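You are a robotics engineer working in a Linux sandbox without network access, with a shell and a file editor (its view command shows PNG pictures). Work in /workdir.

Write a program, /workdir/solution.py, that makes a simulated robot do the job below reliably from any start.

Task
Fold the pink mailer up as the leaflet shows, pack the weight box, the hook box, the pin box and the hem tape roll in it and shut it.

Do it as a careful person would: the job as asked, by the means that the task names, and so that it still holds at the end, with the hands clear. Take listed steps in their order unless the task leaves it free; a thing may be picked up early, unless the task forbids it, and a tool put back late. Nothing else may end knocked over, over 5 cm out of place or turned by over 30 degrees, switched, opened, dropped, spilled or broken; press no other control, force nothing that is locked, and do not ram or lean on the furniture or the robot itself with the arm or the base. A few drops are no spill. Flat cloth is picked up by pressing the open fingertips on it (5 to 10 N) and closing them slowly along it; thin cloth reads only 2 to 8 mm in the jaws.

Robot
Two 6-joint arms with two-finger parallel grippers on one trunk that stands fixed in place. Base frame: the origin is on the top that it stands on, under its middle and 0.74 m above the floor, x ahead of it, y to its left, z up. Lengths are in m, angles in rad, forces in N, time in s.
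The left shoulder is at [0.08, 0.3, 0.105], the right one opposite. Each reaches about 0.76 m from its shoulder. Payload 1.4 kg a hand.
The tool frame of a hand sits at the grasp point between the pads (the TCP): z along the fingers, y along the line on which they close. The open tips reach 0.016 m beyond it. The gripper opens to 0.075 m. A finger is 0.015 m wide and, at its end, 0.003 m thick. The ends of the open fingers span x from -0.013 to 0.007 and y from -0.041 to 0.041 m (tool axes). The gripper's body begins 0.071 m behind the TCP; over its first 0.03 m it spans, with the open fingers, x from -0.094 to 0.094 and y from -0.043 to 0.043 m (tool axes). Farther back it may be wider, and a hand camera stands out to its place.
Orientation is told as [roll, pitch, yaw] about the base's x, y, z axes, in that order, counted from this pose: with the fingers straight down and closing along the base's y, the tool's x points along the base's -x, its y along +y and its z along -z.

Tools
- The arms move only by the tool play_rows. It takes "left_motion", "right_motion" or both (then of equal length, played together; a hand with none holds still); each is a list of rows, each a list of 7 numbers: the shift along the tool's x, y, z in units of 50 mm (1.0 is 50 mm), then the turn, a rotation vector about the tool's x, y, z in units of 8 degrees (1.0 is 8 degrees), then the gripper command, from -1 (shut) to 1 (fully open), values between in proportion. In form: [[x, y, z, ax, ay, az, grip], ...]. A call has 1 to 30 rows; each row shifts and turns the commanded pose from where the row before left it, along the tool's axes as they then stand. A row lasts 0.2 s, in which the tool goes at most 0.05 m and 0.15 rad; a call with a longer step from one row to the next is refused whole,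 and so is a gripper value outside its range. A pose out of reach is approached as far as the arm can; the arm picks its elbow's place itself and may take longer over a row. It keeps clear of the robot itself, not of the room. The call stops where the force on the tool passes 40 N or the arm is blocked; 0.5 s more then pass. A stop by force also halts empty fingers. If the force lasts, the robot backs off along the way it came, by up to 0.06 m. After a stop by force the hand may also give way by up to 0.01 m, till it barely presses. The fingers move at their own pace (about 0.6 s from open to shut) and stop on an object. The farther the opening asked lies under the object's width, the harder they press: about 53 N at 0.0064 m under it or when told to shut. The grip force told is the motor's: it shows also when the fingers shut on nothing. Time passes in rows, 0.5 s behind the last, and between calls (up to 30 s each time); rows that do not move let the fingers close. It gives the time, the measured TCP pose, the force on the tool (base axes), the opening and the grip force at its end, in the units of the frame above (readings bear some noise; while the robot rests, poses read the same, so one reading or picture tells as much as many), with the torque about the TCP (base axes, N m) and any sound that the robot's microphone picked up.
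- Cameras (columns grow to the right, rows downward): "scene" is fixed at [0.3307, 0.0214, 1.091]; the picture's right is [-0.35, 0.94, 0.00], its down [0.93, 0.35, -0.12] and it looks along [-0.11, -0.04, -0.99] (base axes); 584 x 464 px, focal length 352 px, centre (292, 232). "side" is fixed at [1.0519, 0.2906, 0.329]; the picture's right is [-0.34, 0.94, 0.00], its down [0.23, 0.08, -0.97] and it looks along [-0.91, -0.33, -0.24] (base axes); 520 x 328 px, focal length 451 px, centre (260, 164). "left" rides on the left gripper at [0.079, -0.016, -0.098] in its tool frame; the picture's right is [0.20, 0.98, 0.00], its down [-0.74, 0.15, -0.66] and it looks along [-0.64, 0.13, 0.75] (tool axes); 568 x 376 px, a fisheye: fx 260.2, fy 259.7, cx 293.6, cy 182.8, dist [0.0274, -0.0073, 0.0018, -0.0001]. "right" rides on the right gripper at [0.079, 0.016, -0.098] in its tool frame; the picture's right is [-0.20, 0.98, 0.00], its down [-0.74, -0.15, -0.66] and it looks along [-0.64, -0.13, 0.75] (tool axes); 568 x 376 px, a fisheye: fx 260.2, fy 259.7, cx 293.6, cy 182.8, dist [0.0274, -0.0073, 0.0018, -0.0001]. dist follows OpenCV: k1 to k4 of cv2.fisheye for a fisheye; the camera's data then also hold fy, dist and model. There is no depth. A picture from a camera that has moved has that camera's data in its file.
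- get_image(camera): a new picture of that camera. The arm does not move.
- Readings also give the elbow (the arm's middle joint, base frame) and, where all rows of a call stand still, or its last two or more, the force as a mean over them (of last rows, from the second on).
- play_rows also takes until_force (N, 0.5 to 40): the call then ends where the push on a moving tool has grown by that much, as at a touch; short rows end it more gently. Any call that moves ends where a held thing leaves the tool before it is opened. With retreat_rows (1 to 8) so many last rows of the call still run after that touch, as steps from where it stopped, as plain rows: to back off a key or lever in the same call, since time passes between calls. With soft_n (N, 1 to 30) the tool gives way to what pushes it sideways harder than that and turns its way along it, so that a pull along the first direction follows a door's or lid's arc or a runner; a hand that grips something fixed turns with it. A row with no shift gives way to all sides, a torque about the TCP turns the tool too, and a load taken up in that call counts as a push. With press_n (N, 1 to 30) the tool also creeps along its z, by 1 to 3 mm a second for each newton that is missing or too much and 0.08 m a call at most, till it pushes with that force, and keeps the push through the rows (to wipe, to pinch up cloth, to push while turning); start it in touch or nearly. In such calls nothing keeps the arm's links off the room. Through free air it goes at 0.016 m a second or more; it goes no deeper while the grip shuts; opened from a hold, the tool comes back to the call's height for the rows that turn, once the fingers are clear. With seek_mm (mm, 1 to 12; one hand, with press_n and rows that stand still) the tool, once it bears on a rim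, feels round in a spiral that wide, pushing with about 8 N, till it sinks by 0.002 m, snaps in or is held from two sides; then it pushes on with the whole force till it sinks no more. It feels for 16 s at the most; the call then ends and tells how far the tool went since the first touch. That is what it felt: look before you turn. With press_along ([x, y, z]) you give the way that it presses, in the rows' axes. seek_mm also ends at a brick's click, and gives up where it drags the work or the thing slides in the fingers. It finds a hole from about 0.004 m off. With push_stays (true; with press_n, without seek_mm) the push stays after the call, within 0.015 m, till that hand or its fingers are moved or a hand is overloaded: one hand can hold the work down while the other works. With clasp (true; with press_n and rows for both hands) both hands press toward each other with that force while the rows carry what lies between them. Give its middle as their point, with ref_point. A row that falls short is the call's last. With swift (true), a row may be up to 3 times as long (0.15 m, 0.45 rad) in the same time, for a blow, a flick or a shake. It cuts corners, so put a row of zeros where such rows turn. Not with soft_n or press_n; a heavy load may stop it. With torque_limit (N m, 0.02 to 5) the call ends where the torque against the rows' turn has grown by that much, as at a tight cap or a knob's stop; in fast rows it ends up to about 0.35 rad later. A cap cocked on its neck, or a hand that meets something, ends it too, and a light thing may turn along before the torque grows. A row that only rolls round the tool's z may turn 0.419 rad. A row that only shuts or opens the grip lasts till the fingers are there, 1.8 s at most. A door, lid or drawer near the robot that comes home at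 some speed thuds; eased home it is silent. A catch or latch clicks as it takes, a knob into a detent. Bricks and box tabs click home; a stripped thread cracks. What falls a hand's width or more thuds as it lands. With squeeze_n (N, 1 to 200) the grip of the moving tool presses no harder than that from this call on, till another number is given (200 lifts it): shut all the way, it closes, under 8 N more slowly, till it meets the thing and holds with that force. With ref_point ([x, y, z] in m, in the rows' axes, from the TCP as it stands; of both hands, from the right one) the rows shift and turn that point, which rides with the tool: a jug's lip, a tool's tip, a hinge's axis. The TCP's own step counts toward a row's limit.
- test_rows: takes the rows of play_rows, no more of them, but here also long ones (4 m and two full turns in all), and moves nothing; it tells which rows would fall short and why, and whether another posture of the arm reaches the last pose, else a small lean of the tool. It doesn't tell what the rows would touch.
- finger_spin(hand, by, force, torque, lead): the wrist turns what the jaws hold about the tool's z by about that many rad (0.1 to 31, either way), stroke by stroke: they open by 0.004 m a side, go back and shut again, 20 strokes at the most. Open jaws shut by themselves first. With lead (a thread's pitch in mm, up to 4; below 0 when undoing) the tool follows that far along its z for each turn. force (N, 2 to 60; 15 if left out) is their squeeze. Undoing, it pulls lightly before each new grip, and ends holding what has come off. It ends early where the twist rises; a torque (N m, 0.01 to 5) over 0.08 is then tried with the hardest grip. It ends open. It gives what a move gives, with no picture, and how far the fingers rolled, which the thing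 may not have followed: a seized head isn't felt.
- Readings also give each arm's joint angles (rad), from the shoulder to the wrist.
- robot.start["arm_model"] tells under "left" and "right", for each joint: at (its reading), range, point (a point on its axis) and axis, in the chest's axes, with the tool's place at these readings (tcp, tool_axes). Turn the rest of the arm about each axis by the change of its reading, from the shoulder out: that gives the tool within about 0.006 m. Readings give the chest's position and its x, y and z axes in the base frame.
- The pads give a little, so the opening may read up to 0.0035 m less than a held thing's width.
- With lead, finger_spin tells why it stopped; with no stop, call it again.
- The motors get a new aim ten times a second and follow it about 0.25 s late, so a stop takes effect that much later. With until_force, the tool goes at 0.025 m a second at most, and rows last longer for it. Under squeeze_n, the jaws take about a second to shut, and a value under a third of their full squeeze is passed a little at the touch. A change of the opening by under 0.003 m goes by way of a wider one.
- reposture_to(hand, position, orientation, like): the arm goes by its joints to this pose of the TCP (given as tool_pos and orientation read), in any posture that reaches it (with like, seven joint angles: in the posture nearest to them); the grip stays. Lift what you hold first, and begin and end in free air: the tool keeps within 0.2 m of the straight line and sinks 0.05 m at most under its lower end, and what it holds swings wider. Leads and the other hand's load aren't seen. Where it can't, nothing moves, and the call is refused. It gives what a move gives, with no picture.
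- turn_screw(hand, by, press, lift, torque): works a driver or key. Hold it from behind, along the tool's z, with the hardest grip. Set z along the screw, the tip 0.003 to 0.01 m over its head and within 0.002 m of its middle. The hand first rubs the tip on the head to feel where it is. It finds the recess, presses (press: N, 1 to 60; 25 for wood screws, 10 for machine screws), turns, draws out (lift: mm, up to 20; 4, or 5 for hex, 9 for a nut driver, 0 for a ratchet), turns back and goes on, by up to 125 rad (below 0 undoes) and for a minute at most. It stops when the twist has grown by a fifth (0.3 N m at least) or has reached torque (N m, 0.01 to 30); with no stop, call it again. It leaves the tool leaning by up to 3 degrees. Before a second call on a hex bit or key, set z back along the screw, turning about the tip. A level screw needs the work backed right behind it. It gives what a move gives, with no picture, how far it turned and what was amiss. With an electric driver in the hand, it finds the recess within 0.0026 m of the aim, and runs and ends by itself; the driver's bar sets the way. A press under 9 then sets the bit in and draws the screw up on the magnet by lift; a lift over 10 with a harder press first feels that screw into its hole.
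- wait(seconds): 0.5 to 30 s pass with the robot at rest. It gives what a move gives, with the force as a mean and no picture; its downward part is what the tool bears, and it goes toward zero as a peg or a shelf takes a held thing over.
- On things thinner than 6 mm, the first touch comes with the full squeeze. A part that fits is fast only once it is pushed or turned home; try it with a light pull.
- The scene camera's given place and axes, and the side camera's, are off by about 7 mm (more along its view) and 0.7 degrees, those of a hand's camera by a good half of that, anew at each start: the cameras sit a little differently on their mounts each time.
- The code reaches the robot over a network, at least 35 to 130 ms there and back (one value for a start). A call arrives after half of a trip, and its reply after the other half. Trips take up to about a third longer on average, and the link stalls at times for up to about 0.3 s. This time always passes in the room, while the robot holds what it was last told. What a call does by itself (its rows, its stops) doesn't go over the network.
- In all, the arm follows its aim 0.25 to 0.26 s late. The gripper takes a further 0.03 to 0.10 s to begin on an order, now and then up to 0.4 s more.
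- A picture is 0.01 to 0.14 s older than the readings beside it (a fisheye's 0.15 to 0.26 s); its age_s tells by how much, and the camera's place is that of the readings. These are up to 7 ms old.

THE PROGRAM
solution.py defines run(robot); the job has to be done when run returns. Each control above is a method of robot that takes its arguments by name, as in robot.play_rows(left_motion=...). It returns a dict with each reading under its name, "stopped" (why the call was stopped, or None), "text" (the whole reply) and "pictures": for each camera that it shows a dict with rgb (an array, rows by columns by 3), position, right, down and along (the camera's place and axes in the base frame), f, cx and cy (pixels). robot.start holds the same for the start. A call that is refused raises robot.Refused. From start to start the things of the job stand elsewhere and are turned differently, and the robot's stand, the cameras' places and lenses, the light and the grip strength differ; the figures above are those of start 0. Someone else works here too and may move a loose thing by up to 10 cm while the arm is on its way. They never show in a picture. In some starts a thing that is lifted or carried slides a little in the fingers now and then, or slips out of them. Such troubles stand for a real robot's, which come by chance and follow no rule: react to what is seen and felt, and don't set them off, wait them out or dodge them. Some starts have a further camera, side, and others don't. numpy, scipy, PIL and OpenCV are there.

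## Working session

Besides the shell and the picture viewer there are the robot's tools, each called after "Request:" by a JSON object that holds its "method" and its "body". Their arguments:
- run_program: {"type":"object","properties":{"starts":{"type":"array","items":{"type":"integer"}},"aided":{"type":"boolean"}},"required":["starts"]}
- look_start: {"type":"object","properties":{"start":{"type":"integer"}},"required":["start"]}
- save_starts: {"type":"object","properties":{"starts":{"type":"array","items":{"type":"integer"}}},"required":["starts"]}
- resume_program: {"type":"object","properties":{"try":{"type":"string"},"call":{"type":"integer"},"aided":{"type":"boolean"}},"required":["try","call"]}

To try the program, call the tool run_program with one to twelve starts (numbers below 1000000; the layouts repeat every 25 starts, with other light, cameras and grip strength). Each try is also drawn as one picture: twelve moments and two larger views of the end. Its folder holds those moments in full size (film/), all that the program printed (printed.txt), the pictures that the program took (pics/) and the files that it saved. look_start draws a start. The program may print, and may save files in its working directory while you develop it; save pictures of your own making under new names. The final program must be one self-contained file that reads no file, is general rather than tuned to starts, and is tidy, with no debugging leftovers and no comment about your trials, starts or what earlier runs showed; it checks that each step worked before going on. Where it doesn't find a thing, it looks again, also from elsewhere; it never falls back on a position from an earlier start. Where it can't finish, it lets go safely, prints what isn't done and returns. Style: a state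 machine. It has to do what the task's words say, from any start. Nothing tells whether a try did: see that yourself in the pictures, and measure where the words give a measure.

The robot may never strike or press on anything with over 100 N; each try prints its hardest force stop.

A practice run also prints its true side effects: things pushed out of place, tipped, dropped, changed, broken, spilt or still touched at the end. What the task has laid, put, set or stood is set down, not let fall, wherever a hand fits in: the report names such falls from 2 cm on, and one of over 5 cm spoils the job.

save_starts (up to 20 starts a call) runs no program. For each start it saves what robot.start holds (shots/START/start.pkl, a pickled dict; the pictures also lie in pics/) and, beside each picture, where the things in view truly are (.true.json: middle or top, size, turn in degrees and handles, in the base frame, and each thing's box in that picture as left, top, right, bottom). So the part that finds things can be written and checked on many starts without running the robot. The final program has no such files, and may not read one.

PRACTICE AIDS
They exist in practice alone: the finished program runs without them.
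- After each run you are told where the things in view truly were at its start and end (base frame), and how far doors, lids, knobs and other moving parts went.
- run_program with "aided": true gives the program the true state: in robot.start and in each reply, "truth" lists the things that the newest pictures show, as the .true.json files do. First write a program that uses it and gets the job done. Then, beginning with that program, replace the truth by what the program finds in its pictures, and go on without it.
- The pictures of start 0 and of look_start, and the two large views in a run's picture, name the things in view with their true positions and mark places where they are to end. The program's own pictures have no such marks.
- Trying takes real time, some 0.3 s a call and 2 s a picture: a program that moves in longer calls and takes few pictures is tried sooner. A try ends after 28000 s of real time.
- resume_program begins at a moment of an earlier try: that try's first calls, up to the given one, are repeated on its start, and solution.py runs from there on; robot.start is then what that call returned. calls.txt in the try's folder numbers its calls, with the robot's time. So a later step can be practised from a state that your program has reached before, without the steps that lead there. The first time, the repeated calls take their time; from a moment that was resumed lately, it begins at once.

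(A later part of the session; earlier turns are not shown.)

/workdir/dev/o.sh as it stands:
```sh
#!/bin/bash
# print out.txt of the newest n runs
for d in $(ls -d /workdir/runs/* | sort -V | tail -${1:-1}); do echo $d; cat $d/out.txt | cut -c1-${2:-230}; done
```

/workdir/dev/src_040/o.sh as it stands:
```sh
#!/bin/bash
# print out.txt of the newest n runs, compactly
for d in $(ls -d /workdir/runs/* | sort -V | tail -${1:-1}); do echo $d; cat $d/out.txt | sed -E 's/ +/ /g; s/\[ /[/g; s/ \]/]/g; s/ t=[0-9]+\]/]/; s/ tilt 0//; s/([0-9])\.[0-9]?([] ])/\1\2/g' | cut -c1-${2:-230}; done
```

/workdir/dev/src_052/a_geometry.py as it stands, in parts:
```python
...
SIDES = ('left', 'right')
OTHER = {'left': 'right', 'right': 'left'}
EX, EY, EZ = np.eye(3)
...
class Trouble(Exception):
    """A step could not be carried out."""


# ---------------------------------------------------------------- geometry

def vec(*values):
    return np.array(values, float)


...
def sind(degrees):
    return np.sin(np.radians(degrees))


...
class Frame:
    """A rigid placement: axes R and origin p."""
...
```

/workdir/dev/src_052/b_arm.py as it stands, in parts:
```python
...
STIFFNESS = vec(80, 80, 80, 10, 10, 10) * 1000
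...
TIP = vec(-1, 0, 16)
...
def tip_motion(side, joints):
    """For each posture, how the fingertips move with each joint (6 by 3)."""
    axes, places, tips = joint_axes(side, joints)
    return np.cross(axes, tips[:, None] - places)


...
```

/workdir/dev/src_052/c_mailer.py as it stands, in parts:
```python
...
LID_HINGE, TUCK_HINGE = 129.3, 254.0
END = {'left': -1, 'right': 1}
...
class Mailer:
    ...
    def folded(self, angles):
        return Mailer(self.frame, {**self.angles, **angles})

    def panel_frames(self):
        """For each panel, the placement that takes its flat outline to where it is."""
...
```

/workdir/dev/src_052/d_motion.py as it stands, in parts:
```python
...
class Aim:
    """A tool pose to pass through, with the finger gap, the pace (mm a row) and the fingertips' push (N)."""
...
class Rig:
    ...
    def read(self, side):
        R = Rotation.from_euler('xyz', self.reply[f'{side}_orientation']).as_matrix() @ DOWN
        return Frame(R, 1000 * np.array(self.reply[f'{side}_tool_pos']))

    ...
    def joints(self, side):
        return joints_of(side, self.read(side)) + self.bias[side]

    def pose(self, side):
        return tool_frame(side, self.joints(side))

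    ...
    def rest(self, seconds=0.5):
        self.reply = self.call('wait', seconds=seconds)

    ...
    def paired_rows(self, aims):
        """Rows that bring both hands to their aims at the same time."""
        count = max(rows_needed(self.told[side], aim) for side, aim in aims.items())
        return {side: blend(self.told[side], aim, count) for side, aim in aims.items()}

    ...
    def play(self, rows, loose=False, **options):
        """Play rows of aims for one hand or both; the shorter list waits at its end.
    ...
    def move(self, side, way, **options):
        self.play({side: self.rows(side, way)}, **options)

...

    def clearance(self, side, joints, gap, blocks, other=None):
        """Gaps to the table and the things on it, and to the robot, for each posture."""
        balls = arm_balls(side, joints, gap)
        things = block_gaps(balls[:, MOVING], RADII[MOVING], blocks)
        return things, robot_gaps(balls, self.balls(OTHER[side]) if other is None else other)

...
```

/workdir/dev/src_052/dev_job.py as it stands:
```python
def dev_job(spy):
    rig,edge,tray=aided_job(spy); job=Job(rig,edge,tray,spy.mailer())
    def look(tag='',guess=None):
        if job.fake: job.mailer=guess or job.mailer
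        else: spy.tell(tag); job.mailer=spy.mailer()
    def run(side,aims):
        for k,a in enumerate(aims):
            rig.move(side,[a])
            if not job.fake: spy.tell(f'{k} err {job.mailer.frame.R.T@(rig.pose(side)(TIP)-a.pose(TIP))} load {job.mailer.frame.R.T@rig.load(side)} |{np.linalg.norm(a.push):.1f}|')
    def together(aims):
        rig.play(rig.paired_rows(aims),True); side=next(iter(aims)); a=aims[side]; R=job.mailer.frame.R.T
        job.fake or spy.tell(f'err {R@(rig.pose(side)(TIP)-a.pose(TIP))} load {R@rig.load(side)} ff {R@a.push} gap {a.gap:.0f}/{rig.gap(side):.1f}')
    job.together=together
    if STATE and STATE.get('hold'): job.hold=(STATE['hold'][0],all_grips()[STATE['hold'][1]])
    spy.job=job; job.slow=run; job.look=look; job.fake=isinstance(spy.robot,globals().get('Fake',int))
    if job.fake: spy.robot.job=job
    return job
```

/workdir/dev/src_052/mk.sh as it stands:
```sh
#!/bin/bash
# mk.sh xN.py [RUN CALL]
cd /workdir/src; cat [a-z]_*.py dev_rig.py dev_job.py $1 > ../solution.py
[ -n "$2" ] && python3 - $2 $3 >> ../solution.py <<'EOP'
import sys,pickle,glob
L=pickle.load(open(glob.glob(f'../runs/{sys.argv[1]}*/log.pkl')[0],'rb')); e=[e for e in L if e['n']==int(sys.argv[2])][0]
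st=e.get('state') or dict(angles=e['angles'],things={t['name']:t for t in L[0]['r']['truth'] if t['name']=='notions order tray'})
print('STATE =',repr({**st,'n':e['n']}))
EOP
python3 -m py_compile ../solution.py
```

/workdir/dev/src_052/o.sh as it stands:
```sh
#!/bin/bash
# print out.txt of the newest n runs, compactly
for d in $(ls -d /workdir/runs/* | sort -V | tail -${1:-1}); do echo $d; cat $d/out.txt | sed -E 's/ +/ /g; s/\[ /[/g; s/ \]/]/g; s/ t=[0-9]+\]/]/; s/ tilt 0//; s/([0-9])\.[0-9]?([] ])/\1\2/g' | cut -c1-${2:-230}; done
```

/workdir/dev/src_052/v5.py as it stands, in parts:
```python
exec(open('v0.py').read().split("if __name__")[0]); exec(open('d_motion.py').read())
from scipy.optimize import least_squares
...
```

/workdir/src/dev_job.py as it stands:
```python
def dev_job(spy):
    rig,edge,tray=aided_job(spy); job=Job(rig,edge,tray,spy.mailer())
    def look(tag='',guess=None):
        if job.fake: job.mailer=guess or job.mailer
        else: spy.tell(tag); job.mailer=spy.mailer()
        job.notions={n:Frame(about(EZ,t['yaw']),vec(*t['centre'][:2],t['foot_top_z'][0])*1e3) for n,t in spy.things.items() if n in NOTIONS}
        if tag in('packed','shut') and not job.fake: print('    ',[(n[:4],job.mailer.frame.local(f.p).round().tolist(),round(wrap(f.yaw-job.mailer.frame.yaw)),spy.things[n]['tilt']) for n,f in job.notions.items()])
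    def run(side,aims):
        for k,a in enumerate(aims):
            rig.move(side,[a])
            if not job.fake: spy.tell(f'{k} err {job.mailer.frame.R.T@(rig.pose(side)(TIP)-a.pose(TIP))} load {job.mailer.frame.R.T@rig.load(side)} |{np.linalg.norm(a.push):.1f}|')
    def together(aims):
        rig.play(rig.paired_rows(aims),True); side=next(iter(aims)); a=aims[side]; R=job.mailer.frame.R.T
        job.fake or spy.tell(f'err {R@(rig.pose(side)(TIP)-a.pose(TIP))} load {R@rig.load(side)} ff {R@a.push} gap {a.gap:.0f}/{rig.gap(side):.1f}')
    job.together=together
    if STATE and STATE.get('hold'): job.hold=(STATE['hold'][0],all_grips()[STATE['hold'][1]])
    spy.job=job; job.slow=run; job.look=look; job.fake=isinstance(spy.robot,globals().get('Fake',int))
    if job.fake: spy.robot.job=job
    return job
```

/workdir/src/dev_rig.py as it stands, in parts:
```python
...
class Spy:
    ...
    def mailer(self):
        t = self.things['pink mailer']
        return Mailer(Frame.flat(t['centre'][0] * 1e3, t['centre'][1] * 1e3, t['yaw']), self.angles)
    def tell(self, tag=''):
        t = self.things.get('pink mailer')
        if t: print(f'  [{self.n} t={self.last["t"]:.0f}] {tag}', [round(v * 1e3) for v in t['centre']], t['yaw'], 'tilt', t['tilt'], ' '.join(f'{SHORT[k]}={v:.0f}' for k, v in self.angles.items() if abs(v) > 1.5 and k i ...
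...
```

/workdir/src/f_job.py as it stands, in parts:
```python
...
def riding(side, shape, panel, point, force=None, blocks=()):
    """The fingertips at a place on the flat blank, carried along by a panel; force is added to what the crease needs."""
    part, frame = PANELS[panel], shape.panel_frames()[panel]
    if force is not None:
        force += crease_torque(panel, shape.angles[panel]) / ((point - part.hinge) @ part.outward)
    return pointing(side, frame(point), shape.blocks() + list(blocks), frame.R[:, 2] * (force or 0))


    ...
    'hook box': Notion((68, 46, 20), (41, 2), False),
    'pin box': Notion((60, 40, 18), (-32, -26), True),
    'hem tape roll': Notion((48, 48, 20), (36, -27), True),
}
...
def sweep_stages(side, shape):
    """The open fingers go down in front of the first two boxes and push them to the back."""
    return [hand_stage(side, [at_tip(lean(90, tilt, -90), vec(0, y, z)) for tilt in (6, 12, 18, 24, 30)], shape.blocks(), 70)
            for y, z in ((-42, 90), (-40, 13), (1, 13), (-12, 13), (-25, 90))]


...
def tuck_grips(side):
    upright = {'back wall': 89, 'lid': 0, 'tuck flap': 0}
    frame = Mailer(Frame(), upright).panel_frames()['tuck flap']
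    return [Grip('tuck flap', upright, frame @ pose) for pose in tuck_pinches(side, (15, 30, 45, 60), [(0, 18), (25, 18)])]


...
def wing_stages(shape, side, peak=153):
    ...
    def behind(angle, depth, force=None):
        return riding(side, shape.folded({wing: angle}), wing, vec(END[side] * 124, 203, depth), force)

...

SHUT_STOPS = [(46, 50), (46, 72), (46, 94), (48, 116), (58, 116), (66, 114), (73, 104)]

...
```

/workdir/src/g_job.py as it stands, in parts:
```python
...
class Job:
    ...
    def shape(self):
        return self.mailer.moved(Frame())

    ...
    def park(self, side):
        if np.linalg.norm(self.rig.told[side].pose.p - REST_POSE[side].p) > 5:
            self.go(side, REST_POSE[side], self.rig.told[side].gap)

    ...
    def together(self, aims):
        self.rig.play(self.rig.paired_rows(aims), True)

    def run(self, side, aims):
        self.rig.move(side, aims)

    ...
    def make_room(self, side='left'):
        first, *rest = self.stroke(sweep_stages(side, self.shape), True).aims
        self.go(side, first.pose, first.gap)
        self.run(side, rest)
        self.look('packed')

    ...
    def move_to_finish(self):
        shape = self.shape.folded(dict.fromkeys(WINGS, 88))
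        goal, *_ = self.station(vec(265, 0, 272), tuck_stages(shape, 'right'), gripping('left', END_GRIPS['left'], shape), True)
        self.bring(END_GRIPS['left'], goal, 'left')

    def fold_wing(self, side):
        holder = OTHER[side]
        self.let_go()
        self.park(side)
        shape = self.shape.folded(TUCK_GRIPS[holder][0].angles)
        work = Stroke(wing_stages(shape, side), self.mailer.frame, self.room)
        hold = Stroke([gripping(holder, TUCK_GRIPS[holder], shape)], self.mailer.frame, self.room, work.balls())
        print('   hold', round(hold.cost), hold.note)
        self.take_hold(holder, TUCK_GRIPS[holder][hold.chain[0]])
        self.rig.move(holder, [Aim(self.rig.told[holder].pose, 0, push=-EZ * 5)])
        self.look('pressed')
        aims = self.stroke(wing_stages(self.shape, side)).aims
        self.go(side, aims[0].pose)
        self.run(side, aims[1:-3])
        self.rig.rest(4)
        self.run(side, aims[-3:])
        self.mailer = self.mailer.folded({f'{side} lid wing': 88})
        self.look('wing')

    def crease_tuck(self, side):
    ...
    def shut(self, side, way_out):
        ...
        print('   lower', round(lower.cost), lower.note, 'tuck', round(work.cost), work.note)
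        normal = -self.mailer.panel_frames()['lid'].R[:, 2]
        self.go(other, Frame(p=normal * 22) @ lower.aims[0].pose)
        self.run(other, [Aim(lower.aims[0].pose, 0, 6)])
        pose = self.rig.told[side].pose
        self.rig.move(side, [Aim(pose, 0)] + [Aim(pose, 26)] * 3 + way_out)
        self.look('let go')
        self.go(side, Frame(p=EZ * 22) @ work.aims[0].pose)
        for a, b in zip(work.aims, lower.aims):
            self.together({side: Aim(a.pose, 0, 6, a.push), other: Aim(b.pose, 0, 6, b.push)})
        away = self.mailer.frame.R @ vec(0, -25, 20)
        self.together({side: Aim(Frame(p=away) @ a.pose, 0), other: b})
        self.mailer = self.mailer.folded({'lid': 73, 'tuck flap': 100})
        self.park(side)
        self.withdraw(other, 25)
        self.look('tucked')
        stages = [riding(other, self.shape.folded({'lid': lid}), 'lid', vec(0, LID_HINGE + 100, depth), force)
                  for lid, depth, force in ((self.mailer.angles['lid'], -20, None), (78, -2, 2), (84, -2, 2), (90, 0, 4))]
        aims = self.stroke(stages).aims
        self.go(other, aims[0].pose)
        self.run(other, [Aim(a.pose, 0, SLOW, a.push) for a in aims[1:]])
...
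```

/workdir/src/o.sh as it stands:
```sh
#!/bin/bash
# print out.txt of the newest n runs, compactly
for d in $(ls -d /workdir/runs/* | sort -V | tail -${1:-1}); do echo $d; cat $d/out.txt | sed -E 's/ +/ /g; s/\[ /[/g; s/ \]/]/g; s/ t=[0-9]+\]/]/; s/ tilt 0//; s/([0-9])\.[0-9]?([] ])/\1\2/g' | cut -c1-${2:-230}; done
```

Request:
{"method": "resume_program", "body": {"try": "052_start4", "call": 139, "aided": true}}

```text
start 4: the program crashed; ended at 391 s after 16 calls; force stops 0; side effects: none; picture: runs/054_start4/film.png
truly, at the start (base frame, m): pink mailer middle [0.233, 0.035, 0.002], turned 45.0 degrees; weight box middle [0.544, 0.328, 0.014], turned -137.0 degrees; pink mailer inside top [0.231, 0.038, 0.003], turned 45.0 degrees; hook box middle [0.465, 0.264, 0.015], turned -144.0 degrees; pin box middle [0.593, 0.267, 0.014], turned -139.0 degrees; hem tape roll middle [0.514, 0.202, 0.015], turned -141.0 degrees; pink mailer right inner wall middle [0.376, 0.178, 0.002], turned to 0.0 degrees (shut 90.0, open 0.0); notions order tray middle [0.529, 0.265, 0.005], turned -141.0 degrees; pink mailer right wall top middle [0.351, 0.153, 0.002], turned to 0.0 degrees (shut 90.0, open 0.0); pink mailer right back ear middle [0.253, 0.19, 0.002], turned to 0.0 degrees (shut 90.0, open 0.0); pink mailer right outer wall middle [0.326, 0.128, 0.002], turned to 0.0 degrees (shut 90.0, open 0.0); pink mailer right lid wing middle [0.176, 0.25, 0.002], turned to 0.0 degrees (shut 90.0, open 0.0); pink mailer right front ear middle [0.388, 0.055, 0.002], turned to -0.0 degrees (shut 90.0, open 0.0); pink mailer left front ear middle [0.213, -0.119, 0.002], turned to -0.0 degrees (shut 90.0, open 0.0); pink mailer front wall middle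 [0.301, -0.033, 0.002], turned to 0.0 degrees (shut 90.0, open 0.0); pink mailer back wall middle [0.165, 0.104, 0.002], turned to -0.0 degrees (shut 90.0, open 0.0)
truly, at the end (base frame, m): pink mailer middle [0.304, -0.002, 0.002], turned -89.0 degrees; weight box middle [0.304, 0.043, 0.012], turned 91.0 degrees; pink mailer inside top [0.308, -0.002, 0.003], turned -89.0 degrees; hook box middle [0.449, 0.265, 0.015], turned -142.0 degrees; pin box middle [0.593, 0.268, 0.014], turned -139.0 degrees; hem tape roll middle [0.514, 0.202, 0.015], turned -141.0 degrees; notions order tray middle [0.528, 0.266, 0.005], turned -141.0 degrees; pink mailer left lid wing middle [0.391, 0.111, 0.125], turned to -0.5 degrees (shut 90.0, open 0.0); pink mailer right lid wing middle [0.396, -0.111, 0.125], turned to 0.3 degrees (shut 90.0, open 0.0); pink mailer left back ear middle [0.338, 0.094, 0.034], turned to 89.6 degrees (shut 90.0, open 0.0); pink mailer right wall top middle [0.306, -0.097, 0.067], turned to 89.1 degrees (shut 90.0, open 0.0); pink mailer left wall top middle [0.301, 0.093, 0.067], turned to 80.4 degrees (shut 90.0, open 0.0); pink mailer left outer wall middle [0.301, 0.096, 0.034], turned to 89.6 degrees (shut 90.0, open 0.0); pink mailer right outer wall middle [0.306, -0.101, 0.034], turned to 89.6 degrees (shut 90.0, open 0.0); pink mailer left inner wall middle [0.302, 0.089, 0.036], turned to 98.8 degrees (shut 90.0, open 0.0); pink mailer right inner wall middle [0.306, -0.093, 0.035], turned to 90.3 degrees (shut 90.0, open 0.0)
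truly, parts that move: pink mailer right inner wall turns from 90 (shut) to 0 (open) degrees: 0 at the start, 0 to 90.3 on the way, 90.3 at the end; pink mailer right wall top turns from 90 (shut) to 0 (open) degrees: 0 at the start, 0 to 89.1 on the way, 89.1 at the end; pink mailer right back ear turns from 90 (shut) to 0 (open) degrees: 0 at the start, 0 to 0 on the way, 0 at the end; pink mailer right outer wall turns from 90 (shut) to 0 (open) degrees: 0 at the start, 0 to 89.6 on the way, 89.6 at the end; pink mailer right lid wing turns from 90 (shut) to 0 (open) degrees: 0 at the start, 0 to 0.3 on the way, 0.3 at the end; pink mailer right front ear turns from 90 (shut) to 0 (open) degrees: -0 at the start, -0 to 89.5 on the way, 89.5 at the end; pink mailer left front ear turns from 90 (shut) to 0 (open) degrees: -0 at the start, -0 to 90 on the way, 89.5 at the end; pink mailer front wall turns from 90 (shut) to 0 (open) degrees: 0 at the start, 0 to 86 on the way, 86 at the end
Traceback (most recent call last):
  File "solution.py", line 1413, in run
    main(spy)
    ~~~~^^^^^
  File "solution.py", line 1439, in main
    job.pack('weight box'); job.pack('hook box'); job.make_room(); job.pack('pin box'); job.pack('hem tape roll')
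                            ~~~~~~~~^^^^^^^^^^^^
  File "solution.py", line 1271, in pack
    self.rig.travel(side, above, shut, self.room + self.mailer.blocks(), 40)
    ~~~~~~~~~~~~~~~^^^^^^^^^^^^^^^^^^^^^^^^^^^^^^^^^^^^^^^^^^^^^^^^^^^^^^^^^
  File "solution.py", line 576, in travel
    self.play({side: self.travel_rows(side, goal, gap, blocks, margin)})
    ~~~~~~~~~^^^^^^^^^^^^^^^^^^^^^^^^^^^^^^^^^^^^^^^^^^^^^^^^^^^^^^^^^^^
  File "solution.py", line 493, in play
    raise Trouble(f'the arm was held up: {why}')
<run_path>.Trouble: the arm was held up: stopped in row 1 (left hand): the held thing left the tool; the commanded pose is now the measured one
```

```bash
cd /workdir/src; ./o.sh 1 200 | sed -E 's/ (lfe|lbe|low|lwt|liw|rfe|rbe|row|rwt|riw)=[0-9]+//g' | grep -v '^ pack\|gap 45'
```

```text
/workdir/runs/054_start4
 [139] [248, 34, 2] -59 fw=86
 station 16 26 [305 0] 272 work 6 hold 10
 way 5
 legs 0 [('left', '15>90 c-90', [-94.0, -25.0, 32], 3)]
 [141] carried [304, -2, 2] -89 fw=86 bw=88 lid=-21
 [142] let go [304, -2, 2] -89 fw=86 bw=88 lid=-21
 12>42 c-137 12>-89 c90
 [148] 0 err [-2 -3 -3] load [-0 0 -1] |0.0| [304, -2, 2] -89 fw=86 bw=88 lid=-21
 [149] 1 err [-1 -2 2] load [0 0 -4] |0.0| [304, -2, 2] -89 fw=86 bw=88 lid=-21
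 [150] packed [304, -2, 2] -89 fw=86 bw=88 lid=-21
 [('weig', [-45.0, 1.0, 3], -180, 0), ('hook', [-263.0, 165.0, 5], -55, 0), ('pin ', [-265.0, 294.0, 5], -50, 0), ('hem ', [-200.0, 214.0, 5], -52, 0)]
 12>35 c-144 12>-89 c90
 ! 155 stopped in row 1 (left hand): the held thing left the tool; the commanded pose is now the measured one ['stopped in row 1 (left hand): the held thing left the tool; the commanded pose is now th
```

```bash
cd /workdir/src; python3 - <<'E'
s=open('a_geometry.py').read()
s=s.replace('''    """A step could not be carried out."""
''','''    """A step could not be carried out."""


class Slipped(Trouble):
    """What a hand held has left it."""
''')
open('a_geometry.py','w').write(s)
s=open('d_motion.py').read()
s=s.replace("raise Trouble(f'the arm was held up: {why}')","raise (Slipped if 'left the tool' in why else Trouble)(f'the arm was held up: {why}')")
open('d_motion.py','w').write(s)
E
cat > x5.py <<'E'
def main(spy):
    job=dev_job(spy); job.look(); job.run=job.slow
    job.move_to_finish()
    def pack(n):
        for k in range(3):
            try: return job.pack(n)
            except Slipped: job.rig.rest(); job.look('packed')
    pack('weight box'); pack('hook box'); job.make_room(); pack('pin box'); pack('hem tape roll')
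    job.fold_wing('right'); job.fold_wing('left')
    job.shut('right',job.crease_tuck('right'))
    job.park('left'); job.rig.rest(20); job.look('shut')
E
./mk.sh x5.py 052_start4 139; OMP_NUM_THREADS=1 python3 fake.py 052_start4:139 | grep -i 'fake\|trouble\|time'
```

```text
   FAKE: out of reach left [-0.34, 0.64, 0.42, 1.52, 0.7, 1.08]
052_start4:139 robot time 629 cpu 7.6
```

Request:
{"method": "resume_program", "body": {"try": "052_start4", "call": 139, "aided": true}}

```text
start 4: the program ran to its end; ended at 637 s after 109 calls; force stops 0; side effects: none; picture: runs/055_start4/film.png
truly, at the start (base frame, m): pink mailer middle [0.233, 0.035, 0.002], turned 45.0 degrees; weight box middle [0.544, 0.328, 0.014], turned -137.0 degrees; pink mailer inside top [0.231, 0.038, 0.003], turned 45.0 degrees; hook box middle [0.465, 0.264, 0.015], turned -144.0 degrees; pin box middle [0.593, 0.267, 0.014], turned -139.0 degrees; hem tape roll middle [0.514, 0.202, 0.015], turned -141.0 degrees; pink mailer right inner wall middle [0.376, 0.178, 0.002], turned to 0.0 degrees (shut 90.0, open 0.0); notions order tray middle [0.529, 0.265, 0.005], turned -141.0 degrees; pink mailer right wall top middle [0.351, 0.153, 0.002], turned to 0.0 degrees (shut 90.0, open 0.0); pink mailer right back ear middle [0.253, 0.19, 0.002], turned to 0.0 degrees (shut 90.0, open 0.0); pink mailer right outer wall middle [0.326, 0.128, 0.002], turned to 0.0 degrees (shut 90.0, open 0.0); pink mailer right lid wing middle [0.176, 0.25, 0.002], turned to 0.0 degrees (shut 90.0, open 0.0); pink mailer right front ear middle [0.388, 0.055, 0.002], turned to -0.0 degrees (shut 90.0, open 0.0); pink mailer left front ear middle [0.213, -0.119, 0.002], turned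 to -0.0 degrees (shut 90.0, open 0.0); pink mailer front wall middle [0.301, -0.033, 0.002], turned to 0.0 degrees (shut 90.0, open 0.0); pink mailer back wall middle [0.165, 0.104, 0.002], turned to -0.0 degrees (shut 90.0, open 0.0)
truly, at the end (base frame, m): pink mailer middle [0.259, -0.008, 0.002], turned -89.0 degrees; weight box middle [0.284, 0.042, 0.012], turned 102.0 degrees; pink mailer inside top [0.263, -0.008, 0.003], turned -89.0 degrees; hook box middle [0.288, -0.043, 0.013], turned 93.0 degrees; pin box middle [0.24, 0.031, 0.012], turned -79.0 degrees; hem tape roll middle [0.236, -0.043, 0.013], turned -94.0 degrees; pink mailer right lid wing middle [0.275, -0.119, 0.107], turned to -10.6 degrees (shut 90.0, open 0.0); pink mailer right wall top middle [0.261, -0.104, 0.066], turned to 94.9 degrees (shut 90.0, open 0.0); pink mailer right outer wall middle [0.261, -0.107, 0.034], turned to 89.6 degrees (shut 90.0, open 0.0); pink mailer right inner wall middle [0.261, -0.1, 0.034], turned to 84.4 degrees (shut 90.0, open 0.0); pink mailer left wall top middle [0.257, 0.087, 0.067], turned to 80.5 degrees (shut 90.0, open 0.0); pink mailer left lid wing middle [0.254, 0.078, 0.084], turned to 91.3 degrees (shut 90.0, open 0.0); pink mailer left outer wall middle [0.257, 0.09, 0.034], turned to 89.6 degrees (shut 90.0, open 0.0); notions order tray middle [0.529, 0.266, 0.005], turned -141.0 degrees; pink mailer left inner wall middle [0.257, 0.083, 0.036], turned to 98.8 degrees (shut 90.0, open 0.0); pink mailer left front ear middle [0.219, 0.086, 0.035], turned to 89.5 degrees (shut 90.0, open 0.0)
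truly, parts that move: pink mailer right inner wall turns from 90 (shut) to 0 (open) degrees: 0 at the start, 0 to 90.3 on the way, 84.4 at the end; pink mailer right wall top turns from 90 (shut) to 0 (open) degrees: 0 at the start, 0 to 94.9 on the way, 94.9 at the end; pink mailer right back ear turns from 90 (shut) to 0 (open) degrees: 0 at the start, 0 to 0 on the way, 0 at the end; pink mailer right outer wall turns from 90 (shut) to 0 (open) degrees: 0 at the start, 0 to 89.6 on the way, 89.6 at the end; pink mailer right lid wing turns from 90 (shut) to 0 (open) degrees: 0 at the start, -16 to 16 on the way, -10.6 at the end; pink mailer right front ear turns from 90 (shut) to 0 (open) degrees: -0 at the start, -0 to 89.5 on the way, 89.5 at the end; pink mailer left front ear turns from 90 (shut) to 0 (open) degrees: -0 at the start, -0 to 90 on the way, 89.5 at the end; pink mailer front wall turns from 90 (shut) to 0 (open) degrees: 0 at the start, 0 to 86 on the way, 86 at the end
```

```bash
cd /workdir/src; ./o.sh 1 200 | sed -E 's/ (lfe|lbe|low|lwt|liw|rfe|rbe|row|rwt|riw)=[0-9]+//g' | grep -v '^ pack\|gap 45' | tail -n +12
```

```text
 [('weig', [-46.0, 1.0, 3], -180, 0), ('hook', [-263.0, 165.0, 5], -55, 0), ('pin ', [-265.0, 294.0, 5], -50, 0), ('hem ', [-200.0, 214.0, 5], -52, 0)]
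 12>35 c-144 12>-89 c90
 [157] 0 err [0 -2 0] load [0 0 -2] |0.0| [304, -2, 2] -89 fw=86 bw=88 lid=-21
 [158] 1 err [1 -2 4] load [0 0 -4] |0.0| [304, -2, 2] -89 fw=86 bw=88 lid=-21
 [159] packed [304, -2, 2] -89 fw=86 bw=88 lid=-21
 [('weig', [-46.0, 1.0, 3], -180, 0), ('hook', [36.0, 2.0, 3], -179, 0), ('pin ', [-265.0, 294.0, 5], -50, 0), ('hem ', [-200.0, 214.0, 5], -52, 0)]
 stroke left 17 0 17 0 0 0 18>1 c-179
 [161] 0 err [0 -0 0] load [0 0 -2] |0.0| [304, -2, 2] -89 fw=86 bw=88
 [162] 1 err [0 -4 1] load [-0 0 -1] |0.0| [304, -2, 2] -89 fw=86 bw=88
 [163] 2 err [2 1 -1] load [0 0 1] |0.0| [304, -2, 2] -89 fw=86 bw=88
 [164] 3 err [0 -0 -1] load [-0 0 3] |0.0| [304, -2, 2] -89 fw=86 bw=88 lid=-21
 [164] packed [304, -2, 2] -89 fw=86 bw=88 lid=-21
 [('weig', [-48.0, 24.0, 3], -167, 0), ('hook', [35.0, 25.0, 3], -179, 0), ('pin ', [-265.0, 294.0, 5], -50, 0), ('hem ', [-200.0, 214.0, 5], -52, 0)]
 24>-49 c131 24>1 c-179
 [166] gap 59 [304, -2, 2] -89
 [168] gap 59 load [0 -1 -2] [304, -2, 2] -89 fw=86 bw=88 lid=-21
 [169] 0 err [-0 -2 6] load [1 1 -6] |0.0| [304, -2, 2] -89 fw=86 bw=88
 [170] 1 err [0 -1 14] load [2 2 -11] |0.0| [304, -2, 2] -89 fw=86 bw=88
 [171] packed [304, -2, 2] -89 fw=86 bw=88 lid=-21
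 [('weig', [-48.0, 24.0, 3], -167, 0), ('hook', [35.0, 25.0, 3], -179, 0), ('pin ', [-34.0, -18.0, 3], 4, 31), ('hem ', [-200.0, 214.0, 5], -52, 0)]
 12>-51 c129 12>1 c-179
 [176] 0 err [2 -2 10] load [1 1 -6] |0.0| [304, -2, 2] -89 fw=86 bw=88
 [177] 1 err [2 -5 15] load [1 1 -9] |0.0| [304, -2, 2] -89 fw=86 bw=88
 [178] packed [304, -2, 2] -89 fw=86 bw=88 lid=-21
 [('weig', [-48.0, 24.0, 3], -167, 0), ('hook', [35.0, 26.0, 3], -179, 0), ('pin ', [-34.0, -18.0, 3], 4, 31), ('hem ', [37.0, -21.0, 3], -1, 26)]
 hold 0 0 45>-89 c91
 gap 2.5
 [181] gripped [307, -2, 5] -88 tilt 3 bw=88 lid=-5 tf=3
 [182] pressed [304, -1, 2] -86 bw=88 lid=-2 tf=3
 stroke right 5 0 1 0 0 0 0 0 1 0 0 0 60>93 c70 | 60>93 c117 | 60>93 c70
 [184] 0 err [-0 -1 -2] load [1 -1 1] |0.7| [304, -1, 2] -87 bw=88 lid=-2 tf=2 rlw=6
 [185] 1 err [-0 0 -2] load [-1 -0 0] |1.6| [301, 0, 2] -88 bw=88 lid=-2 tf=2 rlw=13
 [186] 2 err [1 4 -1] load [-3 -3 0] |2.3| [297, 2, 2] -90 bw=89 lid=-2 rlw=14
 [187] 3 err [4 10 -0] load [-6 -3 -0] |3.1| [294, 4, 2] -92 bw=90 lid=-3 rlw=12
 [188] 4 err [8 13 0] load [-9 -1 -2] |3.8| [293, 5, 2] -92 bw=91 lid=-4 tf=-2 rlw=14
 [189] 5 err [6 14 1] load [-7 -0 -2] |4.6| [292, 5, 2] -92 bw=91 lid=-4 rlw=16
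 [190] 6 err [4 17 3] load [-3 -0 -1] |5.4| [290, 4, 2] -91 bw=91 lid=-5 rlw=6
 [192] 0 err [0 10 2] load [3 -4 0] |0.0| [281, 1, 2] -93 bw=91 lid=-5 rlw=11
 [193] 1 err [-0 5 -1] load [3 -3 1] |0.0| [277, 1, 2] -93 bw=91 lid=-6 rlw=14
 [194] 2 err [-1 0 -1] load [2 -1 0] |0.0| [273, -1, 2] -91 bw=91 lid=-9 tf=4 rlw=4
 [194] wing [273, -1, 2] -91 bw=91 lid=-9 tf=4 rlw=4
 [195] let go [275, -2, 2] -90 bw=91 lid=-10 tf=4 rlw=4
 hold 0 0 45>90 c-90
 gap 2.2
 [201] gripped [269, -9, 2] -90 bw=91 lid=-7 tf=5 rlw=3
 [202] pressed [269, -9, 2] -90 bw=91 lid=-7 tf=5 rlw=3
 stroke left 9 0 4 0 0 0 0 0 1 0 0 0 60>-90 c-90 | 60>-90 c-131 | 60>-90 c-90
 [204] 0 err [-0 -1 -0] load [2 0 -0] |0.7| [269, -9, 2] -90 bw=91 lid=-7 tf=5 llw=6 rlw=3
 [205] 1 err [-1 3 -1] load [3 -1 -0] |1.5| [268, -9, 2] -89 bw=91 lid=-7 tf=5 llw=15 rlw=3
 [206] 2 err [-1 3 -0] load [4 -1 -1] |2.3| [267, -10, 2] -89 bw=91 lid=-6 tf=5 llw=36 rlw=3
 [207] 3 err [-0 3 2] load [4 -0 -1] |3.1| [267, -10, 2] -89 fw=86 bw=91 lid=-6 tf=4 llw=65 rlw=3
 [208] 4 err [-0 1 2] load [5 0 -1] |3.8| [267, -10, 2] -89 fw=86 bw=91 lid=-6 tf=5 llw=95 rlw=3
 [209] 5 err [0 2 3] load [5 3 -1] |4.6| [267, -10, 2] -89 fw=86 bw=91 lid=-6 tf=5 llw=126 rlw=3
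 [210] 6 err [-2 5 2] load [6 4 -2] |5.4| [266, -9, 2] -90 fw=86 bw=91 lid=-8 tf=7 llw=160 rlw=3
 [212] 0 err [-1 0 -1] load [-0 -1 -0] |0.0| [266, -9, 2] -90 fw=86 bw=91 lid=-8 tf=8 llw=119 rlw=3
 [213] 1 err [-0 -1 -3] load [-1 -0 0] |0.0| [266, -9, 2] -90 fw=86 bw=91 lid=-8 tf=8 llw=93 rlw=3
 [214] 2 err [-0 1 0] load [-0 0 0] |0.0| [266, -9, 2] -90 bw=91 lid=-8 tf=7 llw=93 rlw=3
 [214] wing [266, -9, 2] -90 bw=91 lid=-8 tf=7 llw=93 rlw=3
 [215] let go [266, -9, 2] -90 fw=86 bw=91 lid=-10 tf=3 llw=93 rlw=3
 stroke right 110 0 0 0 0 0 0 1 3 53 52 45>93 c-93 | 47>74 c-74 | 56>58 c-58 | 71>48 c-48 | 88>45 c-45 | 91>45 c-45
 [218] gap 2 [266, -9, 2] -90 bw=91 lid=-8 tf=2 llw=93 rlw=3
 [219] 0 err [-0 5 -3] load [0 -0 -1] |2.0| [266, -9, 2] -90 bw=91 lid=-6 tf=2 llw=93 rlw=3
 [220] 1 err [0 -7 -1] load [-0 1 -2] |2.0| [266, -9, 2] -90 bw=91 lid=-4 tf=17 llw=93 rlw=3
 [221] 2 err [-0 -6 -1] load [-1 2 -2] |2.0| [264, -11, 2] -89 bw=91 lid=-11 tf=45 llw=93 rlw=3
 [222] 3 err [0 -3 -2] load [-1 2 -2] |2.0| [263, -11, 2] -89 bw=91 lid=-14 tf=74 llw=93 rlw=3
 [223] 4 err [0 -0 -4] load [-0 0 -1] |2.0| [265, -8, 2] -89 bw=91 lid=-16 tf=101 llw=93 rlw=3
 [224] 5 err [0 1 -1] load [4 -6 -1] |2.0| [264, -8, 2] -89 fw=86 bw=91 lid=4 tf=81 llw=93 rlw=3
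 [225] 6 err [1 3 1] load [5 -7 -1] |2.0| [264, -8, 2] -89 fw=86 bw=91 lid=21 tf=65 llw=93 rlw=3
 [226] 7 err [2 1 4] load [2 -3 -3] |2.0| [264, -8, 2] -89 fw=86 lid=37 tf=54 llw=93 rlw=3
 [226] creased [264, -8, 2] -89 fw=86 lid=37 tf=54 llw=93 rlw=3
 lower 1 0 0 0 0 0 0 0 48>-125 c-172 tuck 5 1 0 0 0 1 1 2 48>37 c-102
 [228] 0 err [-0 5 0] load [2 -1 -1] |0.0| [264, -8, 2] -89 fw=86 bw=91 lid=37 tf=54 llw=93 rlw=3
 [229] let go [264, -8, 2] -89 fw=86 bw=91 lid=38 tf=51 llw=93 rlw=3
 [231] err [-1 -5 -3] load [-0 1 -1] ff [0 0 -2] gap 0/0 [263, -8, 2] -89 fw=86 bw=91 lid=41 tf=64 llw=93 rlw=3
 [232] err [0 -1 -3] load [-0 2 -3] ff [-0 1 -2] gap 0/0 [263, -8, 2] -89 fw=86 bw=91 lid=41 tf=79 llw=93 rlw=3
 [233] err [0 0 -3] load [-1 4 -4] ff [0 3 -2] gap 0/0 [263, -8, 2] -89 fw=86 bw=91 lid=41 tf=97 llw=93 rlw=3
 [234] err [1 4 -0] load [-1 5 -3] ff [-0 4 -1] gap 0/0 [263, -9, 2] -89 fw=86 bw=91 lid=41 tf=116 llw=93 rlw=3
 [235] err [1 8 5] load [-1 4 -3] ff [0 5 -0] gap 0/0 [263, -9, 2] -89 fw=86 bw=91 lid=48 tf=120 llw=93
 [236] err [2 11 5] load [-0 4 -0] ff [0 6 0] gap 0/0 [263, -9, 2] -89 fw=86 bw=91 lid=51 tf=121 llw=93
 [237] err [4 16 6] load [0 3 1] ff [0 8 -0] gap 0/0 [263, -10, 2] -88 fw=86 bw=91 lid=53 tf=121 llw=93
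 [238] err [0 -0 0] load [1 -1 2] ff [0 0 0] gap 0/0 [263, -10, 2] -88 fw=86 bw=91 lid=56 tf=74 llw=93
 [240] tucked [260, -9, 2] -88 fw=86 bw=91 lid=44 tf=67 llw=93
 stroke left 1 0 0 0 0 24>-58 c154 | 12>-88 c152
 [242] 0 err [-2 8 -2] load [0 -2 -5] |3.6| [259, -9, 2] -89 fw=86 bw=91 lid=76 tf=67 llw=93 rlw=-16
 [243] 1 err [-2 8 -1] load [1 -2 -6] |3.8| [259, -9, 2] -89 fw=86 bw=91 lid=81 tf=64 llw=93
 [244] 2 err [-2 8 3] load [2 -1 -11] |5.9| [259, -9, 2] -89 fw=86 bw=91 lid=86 tf=36 llw=91
 [246] shut [259, -9, 2] -89 fw=86 bw=91 lid=67 tf=53 llw=91 rlw=-12
 [('weig', [-50.0, 26.0, 3], -169, 0), ('hook', [35.0, 28.0, 3], -178, 0), ('pin ', [-39.0, -18.0, 3], 10, 0), ('hem ', [34.0, -24.0, 3], -5, 0)]
 [248] shut [259, -8, 2] -89 llw=91 rlw=-11
 [('weig', [-50.0, 26.0, 3], -169, 0), ('hook', [36.0, 28.0, 3], -178, 0), ('pin ', [-39.0, -18.0, 3], 10, 0), ('hem ', [35.0, -24.0, 3], -5, 0)]
```

```bash
cd /workdir; ls runs/055_start4/film; cat runs/055_start4/calls.txt | sed -n 183,196p | cut -c1-120
```

```text
00_344s.png
01_363s.png
02_384s.png
03_408s.png
04_431s.png
05_454s.png
06_512s.png
07_540s.png
08_569s.png
09_603s.png
10_637s.png
11_637s.png
183 480.5 s play_rows
184 481.7 s play_rows
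185 482.6 s play_rows
186 483.6 s play_rows
187 484.9 s play_rows
188 485.9 s play_rows
189 486.8 s play_rows
190 487.8 s play_rows
191 492.3 s wait
192 493.3 s play_rows
193 494.2 s play_rows
194 495.6 s play_rows
195 497.8 s play_rows
196 504.4 s play_rows
```

View /workdir/runs/055_start4/film.png

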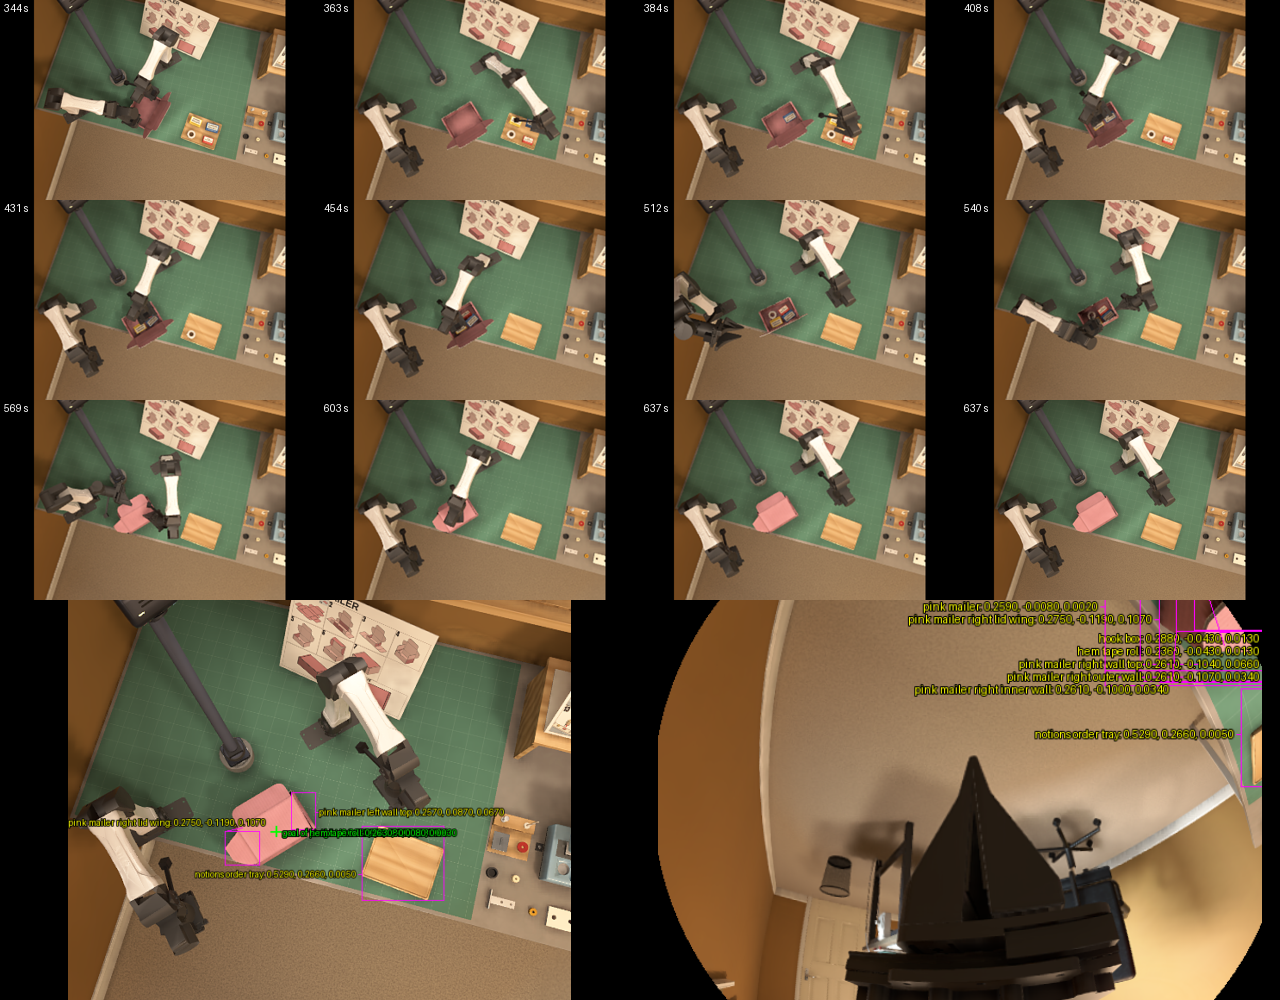

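```bash
cd /workdir/src; python3 - <<'E'
s=open('d_motion.py').read()
s=s.replace('''    def clearance(self''','''    def lag(self, side):
        """How far the fingertips are short of their aim."""
        return self.told[side].pose(TIP) - self.pose(side)(TIP)

    def push_for(self, side, shift):
        """The push (N) that bends the arm so that the fingertips shift that far."""
        motion = tip_motion(side, self.joints(side))[0]
        return np.linalg.solve(motion.T @ (motion / STIFFNESS[:, None]), shift)

    def follow(self, stages, resting=None, most=6.0):
        """Pass through stages of aims, pushing up to `most` newtons harder where the fingertips lag.

        The `resting` hand bears on something firm, so its height is left alone.
        """
        extra = dict.fromkeys(SIDES, np.zeros(3))
        for aims in stages:
            for attempt in range(3):
                self.play(self.paired_rows({side: Aim(aim.pose, aim.gap, aim.step, aim.push + extra[side])
                                            for side, aim in aims.items()}), True)
                lags = {side: self.lag(side) * [1, 1, side != resting] for side in aims}
                self.watch(lags, extra)
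                for side, lag in lags.items():
                    push = extra[side] + 0.7 * self.push_for(side, lag)
                    extra[side] = push * min(1, most / (np.linalg.norm(push) + 1e-9))
                if max(map(np.linalg.norm, lags.values())) < 4.5:
                    break

    def clearance(self''')
open('d_motion.py','w').write(s)
s=open('dev_job.py').read()
s=s.replace("    job.together=together\n","""    job.together=together
    def watch(lags,extra):
        R=job.mailer.frame.R.T
        job.fake or spy.tell(' '.join(f'{s[0]} lag {R@l} x {R@extra[s]} ff {R@(rig.told[s].push-extra[s])}' for s,l in lags.items()))
    rig.watch=watch
    old_follow=rig.follow
    def follow(stages,*a,**k):
        if job.fake:
            for aims in stages: rig.play(rig.paired_rows(aims))
        else: old_follow(stages,*a,**k)
    rig.follow=follow
""")
open('dev_job.py','w').write(s)
s=open('f_job.py').read()
s=s.replace("((-42, 90), (-40, 13), (1, 13), (-12, 13), (-25, 90))","((-42, 90), (-40, 13), (11, 13), (-5, 13), (-25, 90))")
s=s.replace("(-32, -26), True","(-32, -27), True").replace("(36, -27), True","(36, -26), True")
s=s.replace("vec(END[side] * 124, 203, depth), force)","\n                      vec(END[side] * np.interp(angle, (10, 35, 100), (124, 129, 123)), 203, depth), force)")
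s=s.replace("[(0, 18), (25, 18)]","[(-25, 18), (0, 18)]")
a=s.index("SHUT_STOPS = ")
s=s[:a]+'''# Tucking in: the lid's angle, the flap's angle and how far down the flap the fingertips push.
SHUT_STOPS = [(44, 52, 42), (46, 72, 42), (46, 94, 42), (48, 113, 42), (57, 113, 42), (64, 113, 38), (69, 110, 30), (74, 101, 22)]


def shut_stages(shape, side):
    """One hand bears on the lid while the other bends the tuck flap in behind the front wall."""
    other, end, tucking, lowering = OTHER[side], END[side], [], []
    for lid, tuck, down in SHUT_STOPS:
        state = shape.folded({'lid': lid, 'tuck flap': tuck})
        bending = np.interp(tuck, (50, 110), (0, 170)) / 42
        tucking.append(riding(side, state, 'tuck flap', vec(end * 10, TUCK_HINGE + down, -3)))
        tucking[-1].push = state.panel_frames()['tuck flap'].R[:, 2] * bending
        lowering.append(riding(other, state, 'lid', vec(-end * 15, LID_HINGE + 100, -1), max(0, bending * (1.3 * sind(tuck - 90) - 0.3))))
    return tucking, lowering
'''
open('f_job.py','w').write(s)
s=open('g_job.py').read()
s=s.replace('''        self.rig.move(holder, [Aim(self.rig.told[holder].pose, 0, push=-EZ * 5)])
''','''        held = self.rig.told[holder].pose
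        self.rig.move(holder, [Aim(held, 0, push=-EZ * 7)])
''').replace('''        self.run(side, aims[1:-3])
        self.rig.rest(4)
        self.run(side, aims[-3:])
''','''        stages = [{side: aim, holder: Aim(held, 0, push=-aim.push / 2 - EZ * 7)} for aim in aims]
        self.rig.follow(stages[1:-3], holder, 4)
        self.rig.rest(4)
        for stage in stages[-3:]:
            self.together(stage)
''')
s=s.replace('''        for a, b in zip(work.aims, lower.aims):
            self.together({side: Aim(a.pose, 0, 6, a.push), other: Aim(b.pose, 0, 6, b.push)})
        away = self.mailer.frame.R @ vec(0, -25, 20)
        self.together({side: Aim(Frame(p=away) @ a.pose, 0), other: b})
''','''        self.rig.follow([{side: Aim(a.pose, 0, 6, a.push), other: Aim(b.pose, 0, 6, b.push)} for a, b in zip(work.aims, lower.aims)])
        away = self.mailer.frame.R @ vec(0, -25, 20)
        self.together({side: Aim(Frame(p=away) @ work.aims[-1].pose, 0), other: lower.aims[-1]})
''')
open('g_job.py','w').write(s)
E
cat > x5.py <<'E'
def main(spy):
    job=dev_job(spy); job.look(); job.run=job.slow
    job.fold_wing('right'); job.fold_wing('left')
    job.shut('right',job.crease_tuck('right'))
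    job.park('left'); job.rig.rest(20); job.look('shut')
E
./mk.sh x5.py 055_start4 178; OMP_NUM_THREADS=1 python3 fake.py 055_start4:178
```

```text
   hold 0 0 45>-89 c91
   gap 0.0
   stroke right 5 0 1 0 0 0 0 0 1 0 0 0 60>91 c67 | 60>91 c114 | 60>91 c67
   hold 0 0 60>91 c-90
   gap 0.0
   stroke left 7 0 2 0 0 0 0 0 1 0 0 0 60>-89 c-89 | 60>-89 c-130 | 60>-89 c-89
   stroke right 5 1 0 0 0 0 0 0 2 2 0 45>96 c-94 | 47>77 c-75 | 55>61 c-59 | 69>50 c-48 | 86>46 c-44 | 89>46 c-44
   lower 36 1 1 1 1 5 9 8 10 60>-119 c-179 | 60>-119 c163 tuck 0 0 0 0 0 0 0 0 0 36>1 c-89
   stroke left 1 0 0 0 0 12>-29 c-136
055_start4:178 robot time 626 cpu 5.6
```

Request:
{"method": "resume_program", "body": {"try": "055_start4", "call": 178, "aided": true}}

```text
start 4: the program ran to its end; ended at 655 s after 85 calls; force stops 0; side effects: none; picture: runs/056_start4/film.png
truly, at the start (base frame, m): pink mailer middle [0.233, 0.035, 0.002], turned 45.0 degrees; weight box middle [0.544, 0.328, 0.014], turned -137.0 degrees; pink mailer inside top [0.231, 0.038, 0.003], turned 45.0 degrees; hook box middle [0.465, 0.264, 0.015], turned -144.0 degrees; pin box middle [0.593, 0.267, 0.014], turned -139.0 degrees; hem tape roll middle [0.514, 0.202, 0.015], turned -141.0 degrees; pink mailer right inner wall middle [0.376, 0.178, 0.002], turned to 0.0 degrees (shut 90.0, open 0.0); notions order tray middle [0.529, 0.265, 0.005], turned -141.0 degrees; pink mailer right wall top middle [0.351, 0.153, 0.002], turned to 0.0 degrees (shut 90.0, open 0.0); pink mailer right back ear middle [0.253, 0.19, 0.002], turned to 0.0 degrees (shut 90.0, open 0.0); pink mailer right outer wall middle [0.326, 0.128, 0.002], turned to 0.0 degrees (shut 90.0, open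 0.0); pink mailer right lid wing middle [0.176, 0.25, 0.002], turned to 0.0 degrees (shut 90.0, open 0.0); pink mailer right front ear middle [0.388, 0.055, 0.002], turned to -0.0 degrees (shut 90.0, open 0.0); pink mailer left front ear middle [0.213, -0.119, 0.002], turned to -0.0 degrees (shut 90.0, open 0.0); pink mailer front wall middle [0.301, -0.033, 0.002], turned to 0.0 degrees (shut 90.0, open 0.0); pink mailer back wall middle [0.165, 0.104, 0.002], turned to -0.0 degrees (shut 90.0, open 0.0)
truly, at the end (base frame, m): pink mailer middle [0.327, 0.019, 0.002], turned -78.0 degrees; weight box middle [0.338, 0.072, 0.012], turned 115.0 degrees; pink mailer inside top [0.331, 0.02, 0.003], turned -78.0 degrees; hook box middle [0.358, -0.011, 0.013], turned 103.0 degrees; pin box middle [0.299, 0.051, 0.012], turned -65.0 degrees; hem tape roll middle [0.303, -0.019, 0.013], turned -79.0 degrees; pink mailer left wall top middle [0.307, 0.112, 0.067], turned to 80.5 degrees (shut 90.0, open 0.0); pink mailer left lid wing middle [0.308, 0.103, 0.087], turned to 92.2 degrees (shut 90.0, open 0.0); pink mailer left outer wall middle [0.307, 0.116, 0.034], turned to 89.6 degrees (shut 90.0, open 0.0); pink mailer left inner wall middle [0.308, 0.109, 0.036], turned to 98.8 degrees (shut 90.0, open 0.0); pink mailer left front ear middle [0.271, 0.105, 0.035], turned to 89.6 degrees (shut 90.0, open 0.0); pink mailer right wall top middle [0.346, -0.074, 0.067], turned to 89.0 degrees (shut 90.0, open 0.0); pink mailer right lid wing middle [0.343, -0.064, 0.087], turned to 96.3 degrees (shut 90.0, open 0.0); pink mailer right front ear middle [0.31, -0.081, 0.035], turned to 89.5 degrees (shut 90.0, open 0.0); notions order tray middle [0.529, 0.266, 0.005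], turned -141.0 degrees; pink mailer right outer wall middle [0.347, -0.077, 0.034], turned to 89.6 degrees (shut 90.0, open 0.0)
truly, parts that move: pink mailer right inner wall turns from 90 (shut) to 0 (open) degrees: 0 at the start, 0 to 90.3 on the way, 90.3 at the end; pink mailer right wall top turns from 90 (shut) to 0 (open) degrees: 0 at the start, 0 to 89.1 on the way, 89 at the end; pink mailer right back ear turns from 90 (shut) to 0 (open) degrees: 0 at the start, 0 to 0 on the way, 0 at the end; pink mailer right outer wall turns from 90 (shut) to 0 (open) degrees: 0 at the start, 0 to 89.6 on the way, 89.6 at the end; pink mailer right lid wing turns from 90 (shut) to 0 (open) degrees: 0 at the start, 0 to 166.6 on the way, 96.3 at the end; pink mailer right front ear turns from 90 (shut) to 0 (open) degrees: -0 at the start, -0 to 89.5 on the way, 89.5 at the end; pink mailer left front ear turns from 90 (shut) to 0 (open) degrees: -0 at the start, -0 to 90 on the way, 89.6 at the end; pink mailer front wall turns from 90 (shut) to 0 (open) degrees: 0 at the start, 0 to 86.2 on the way, 86.2 at the end
```

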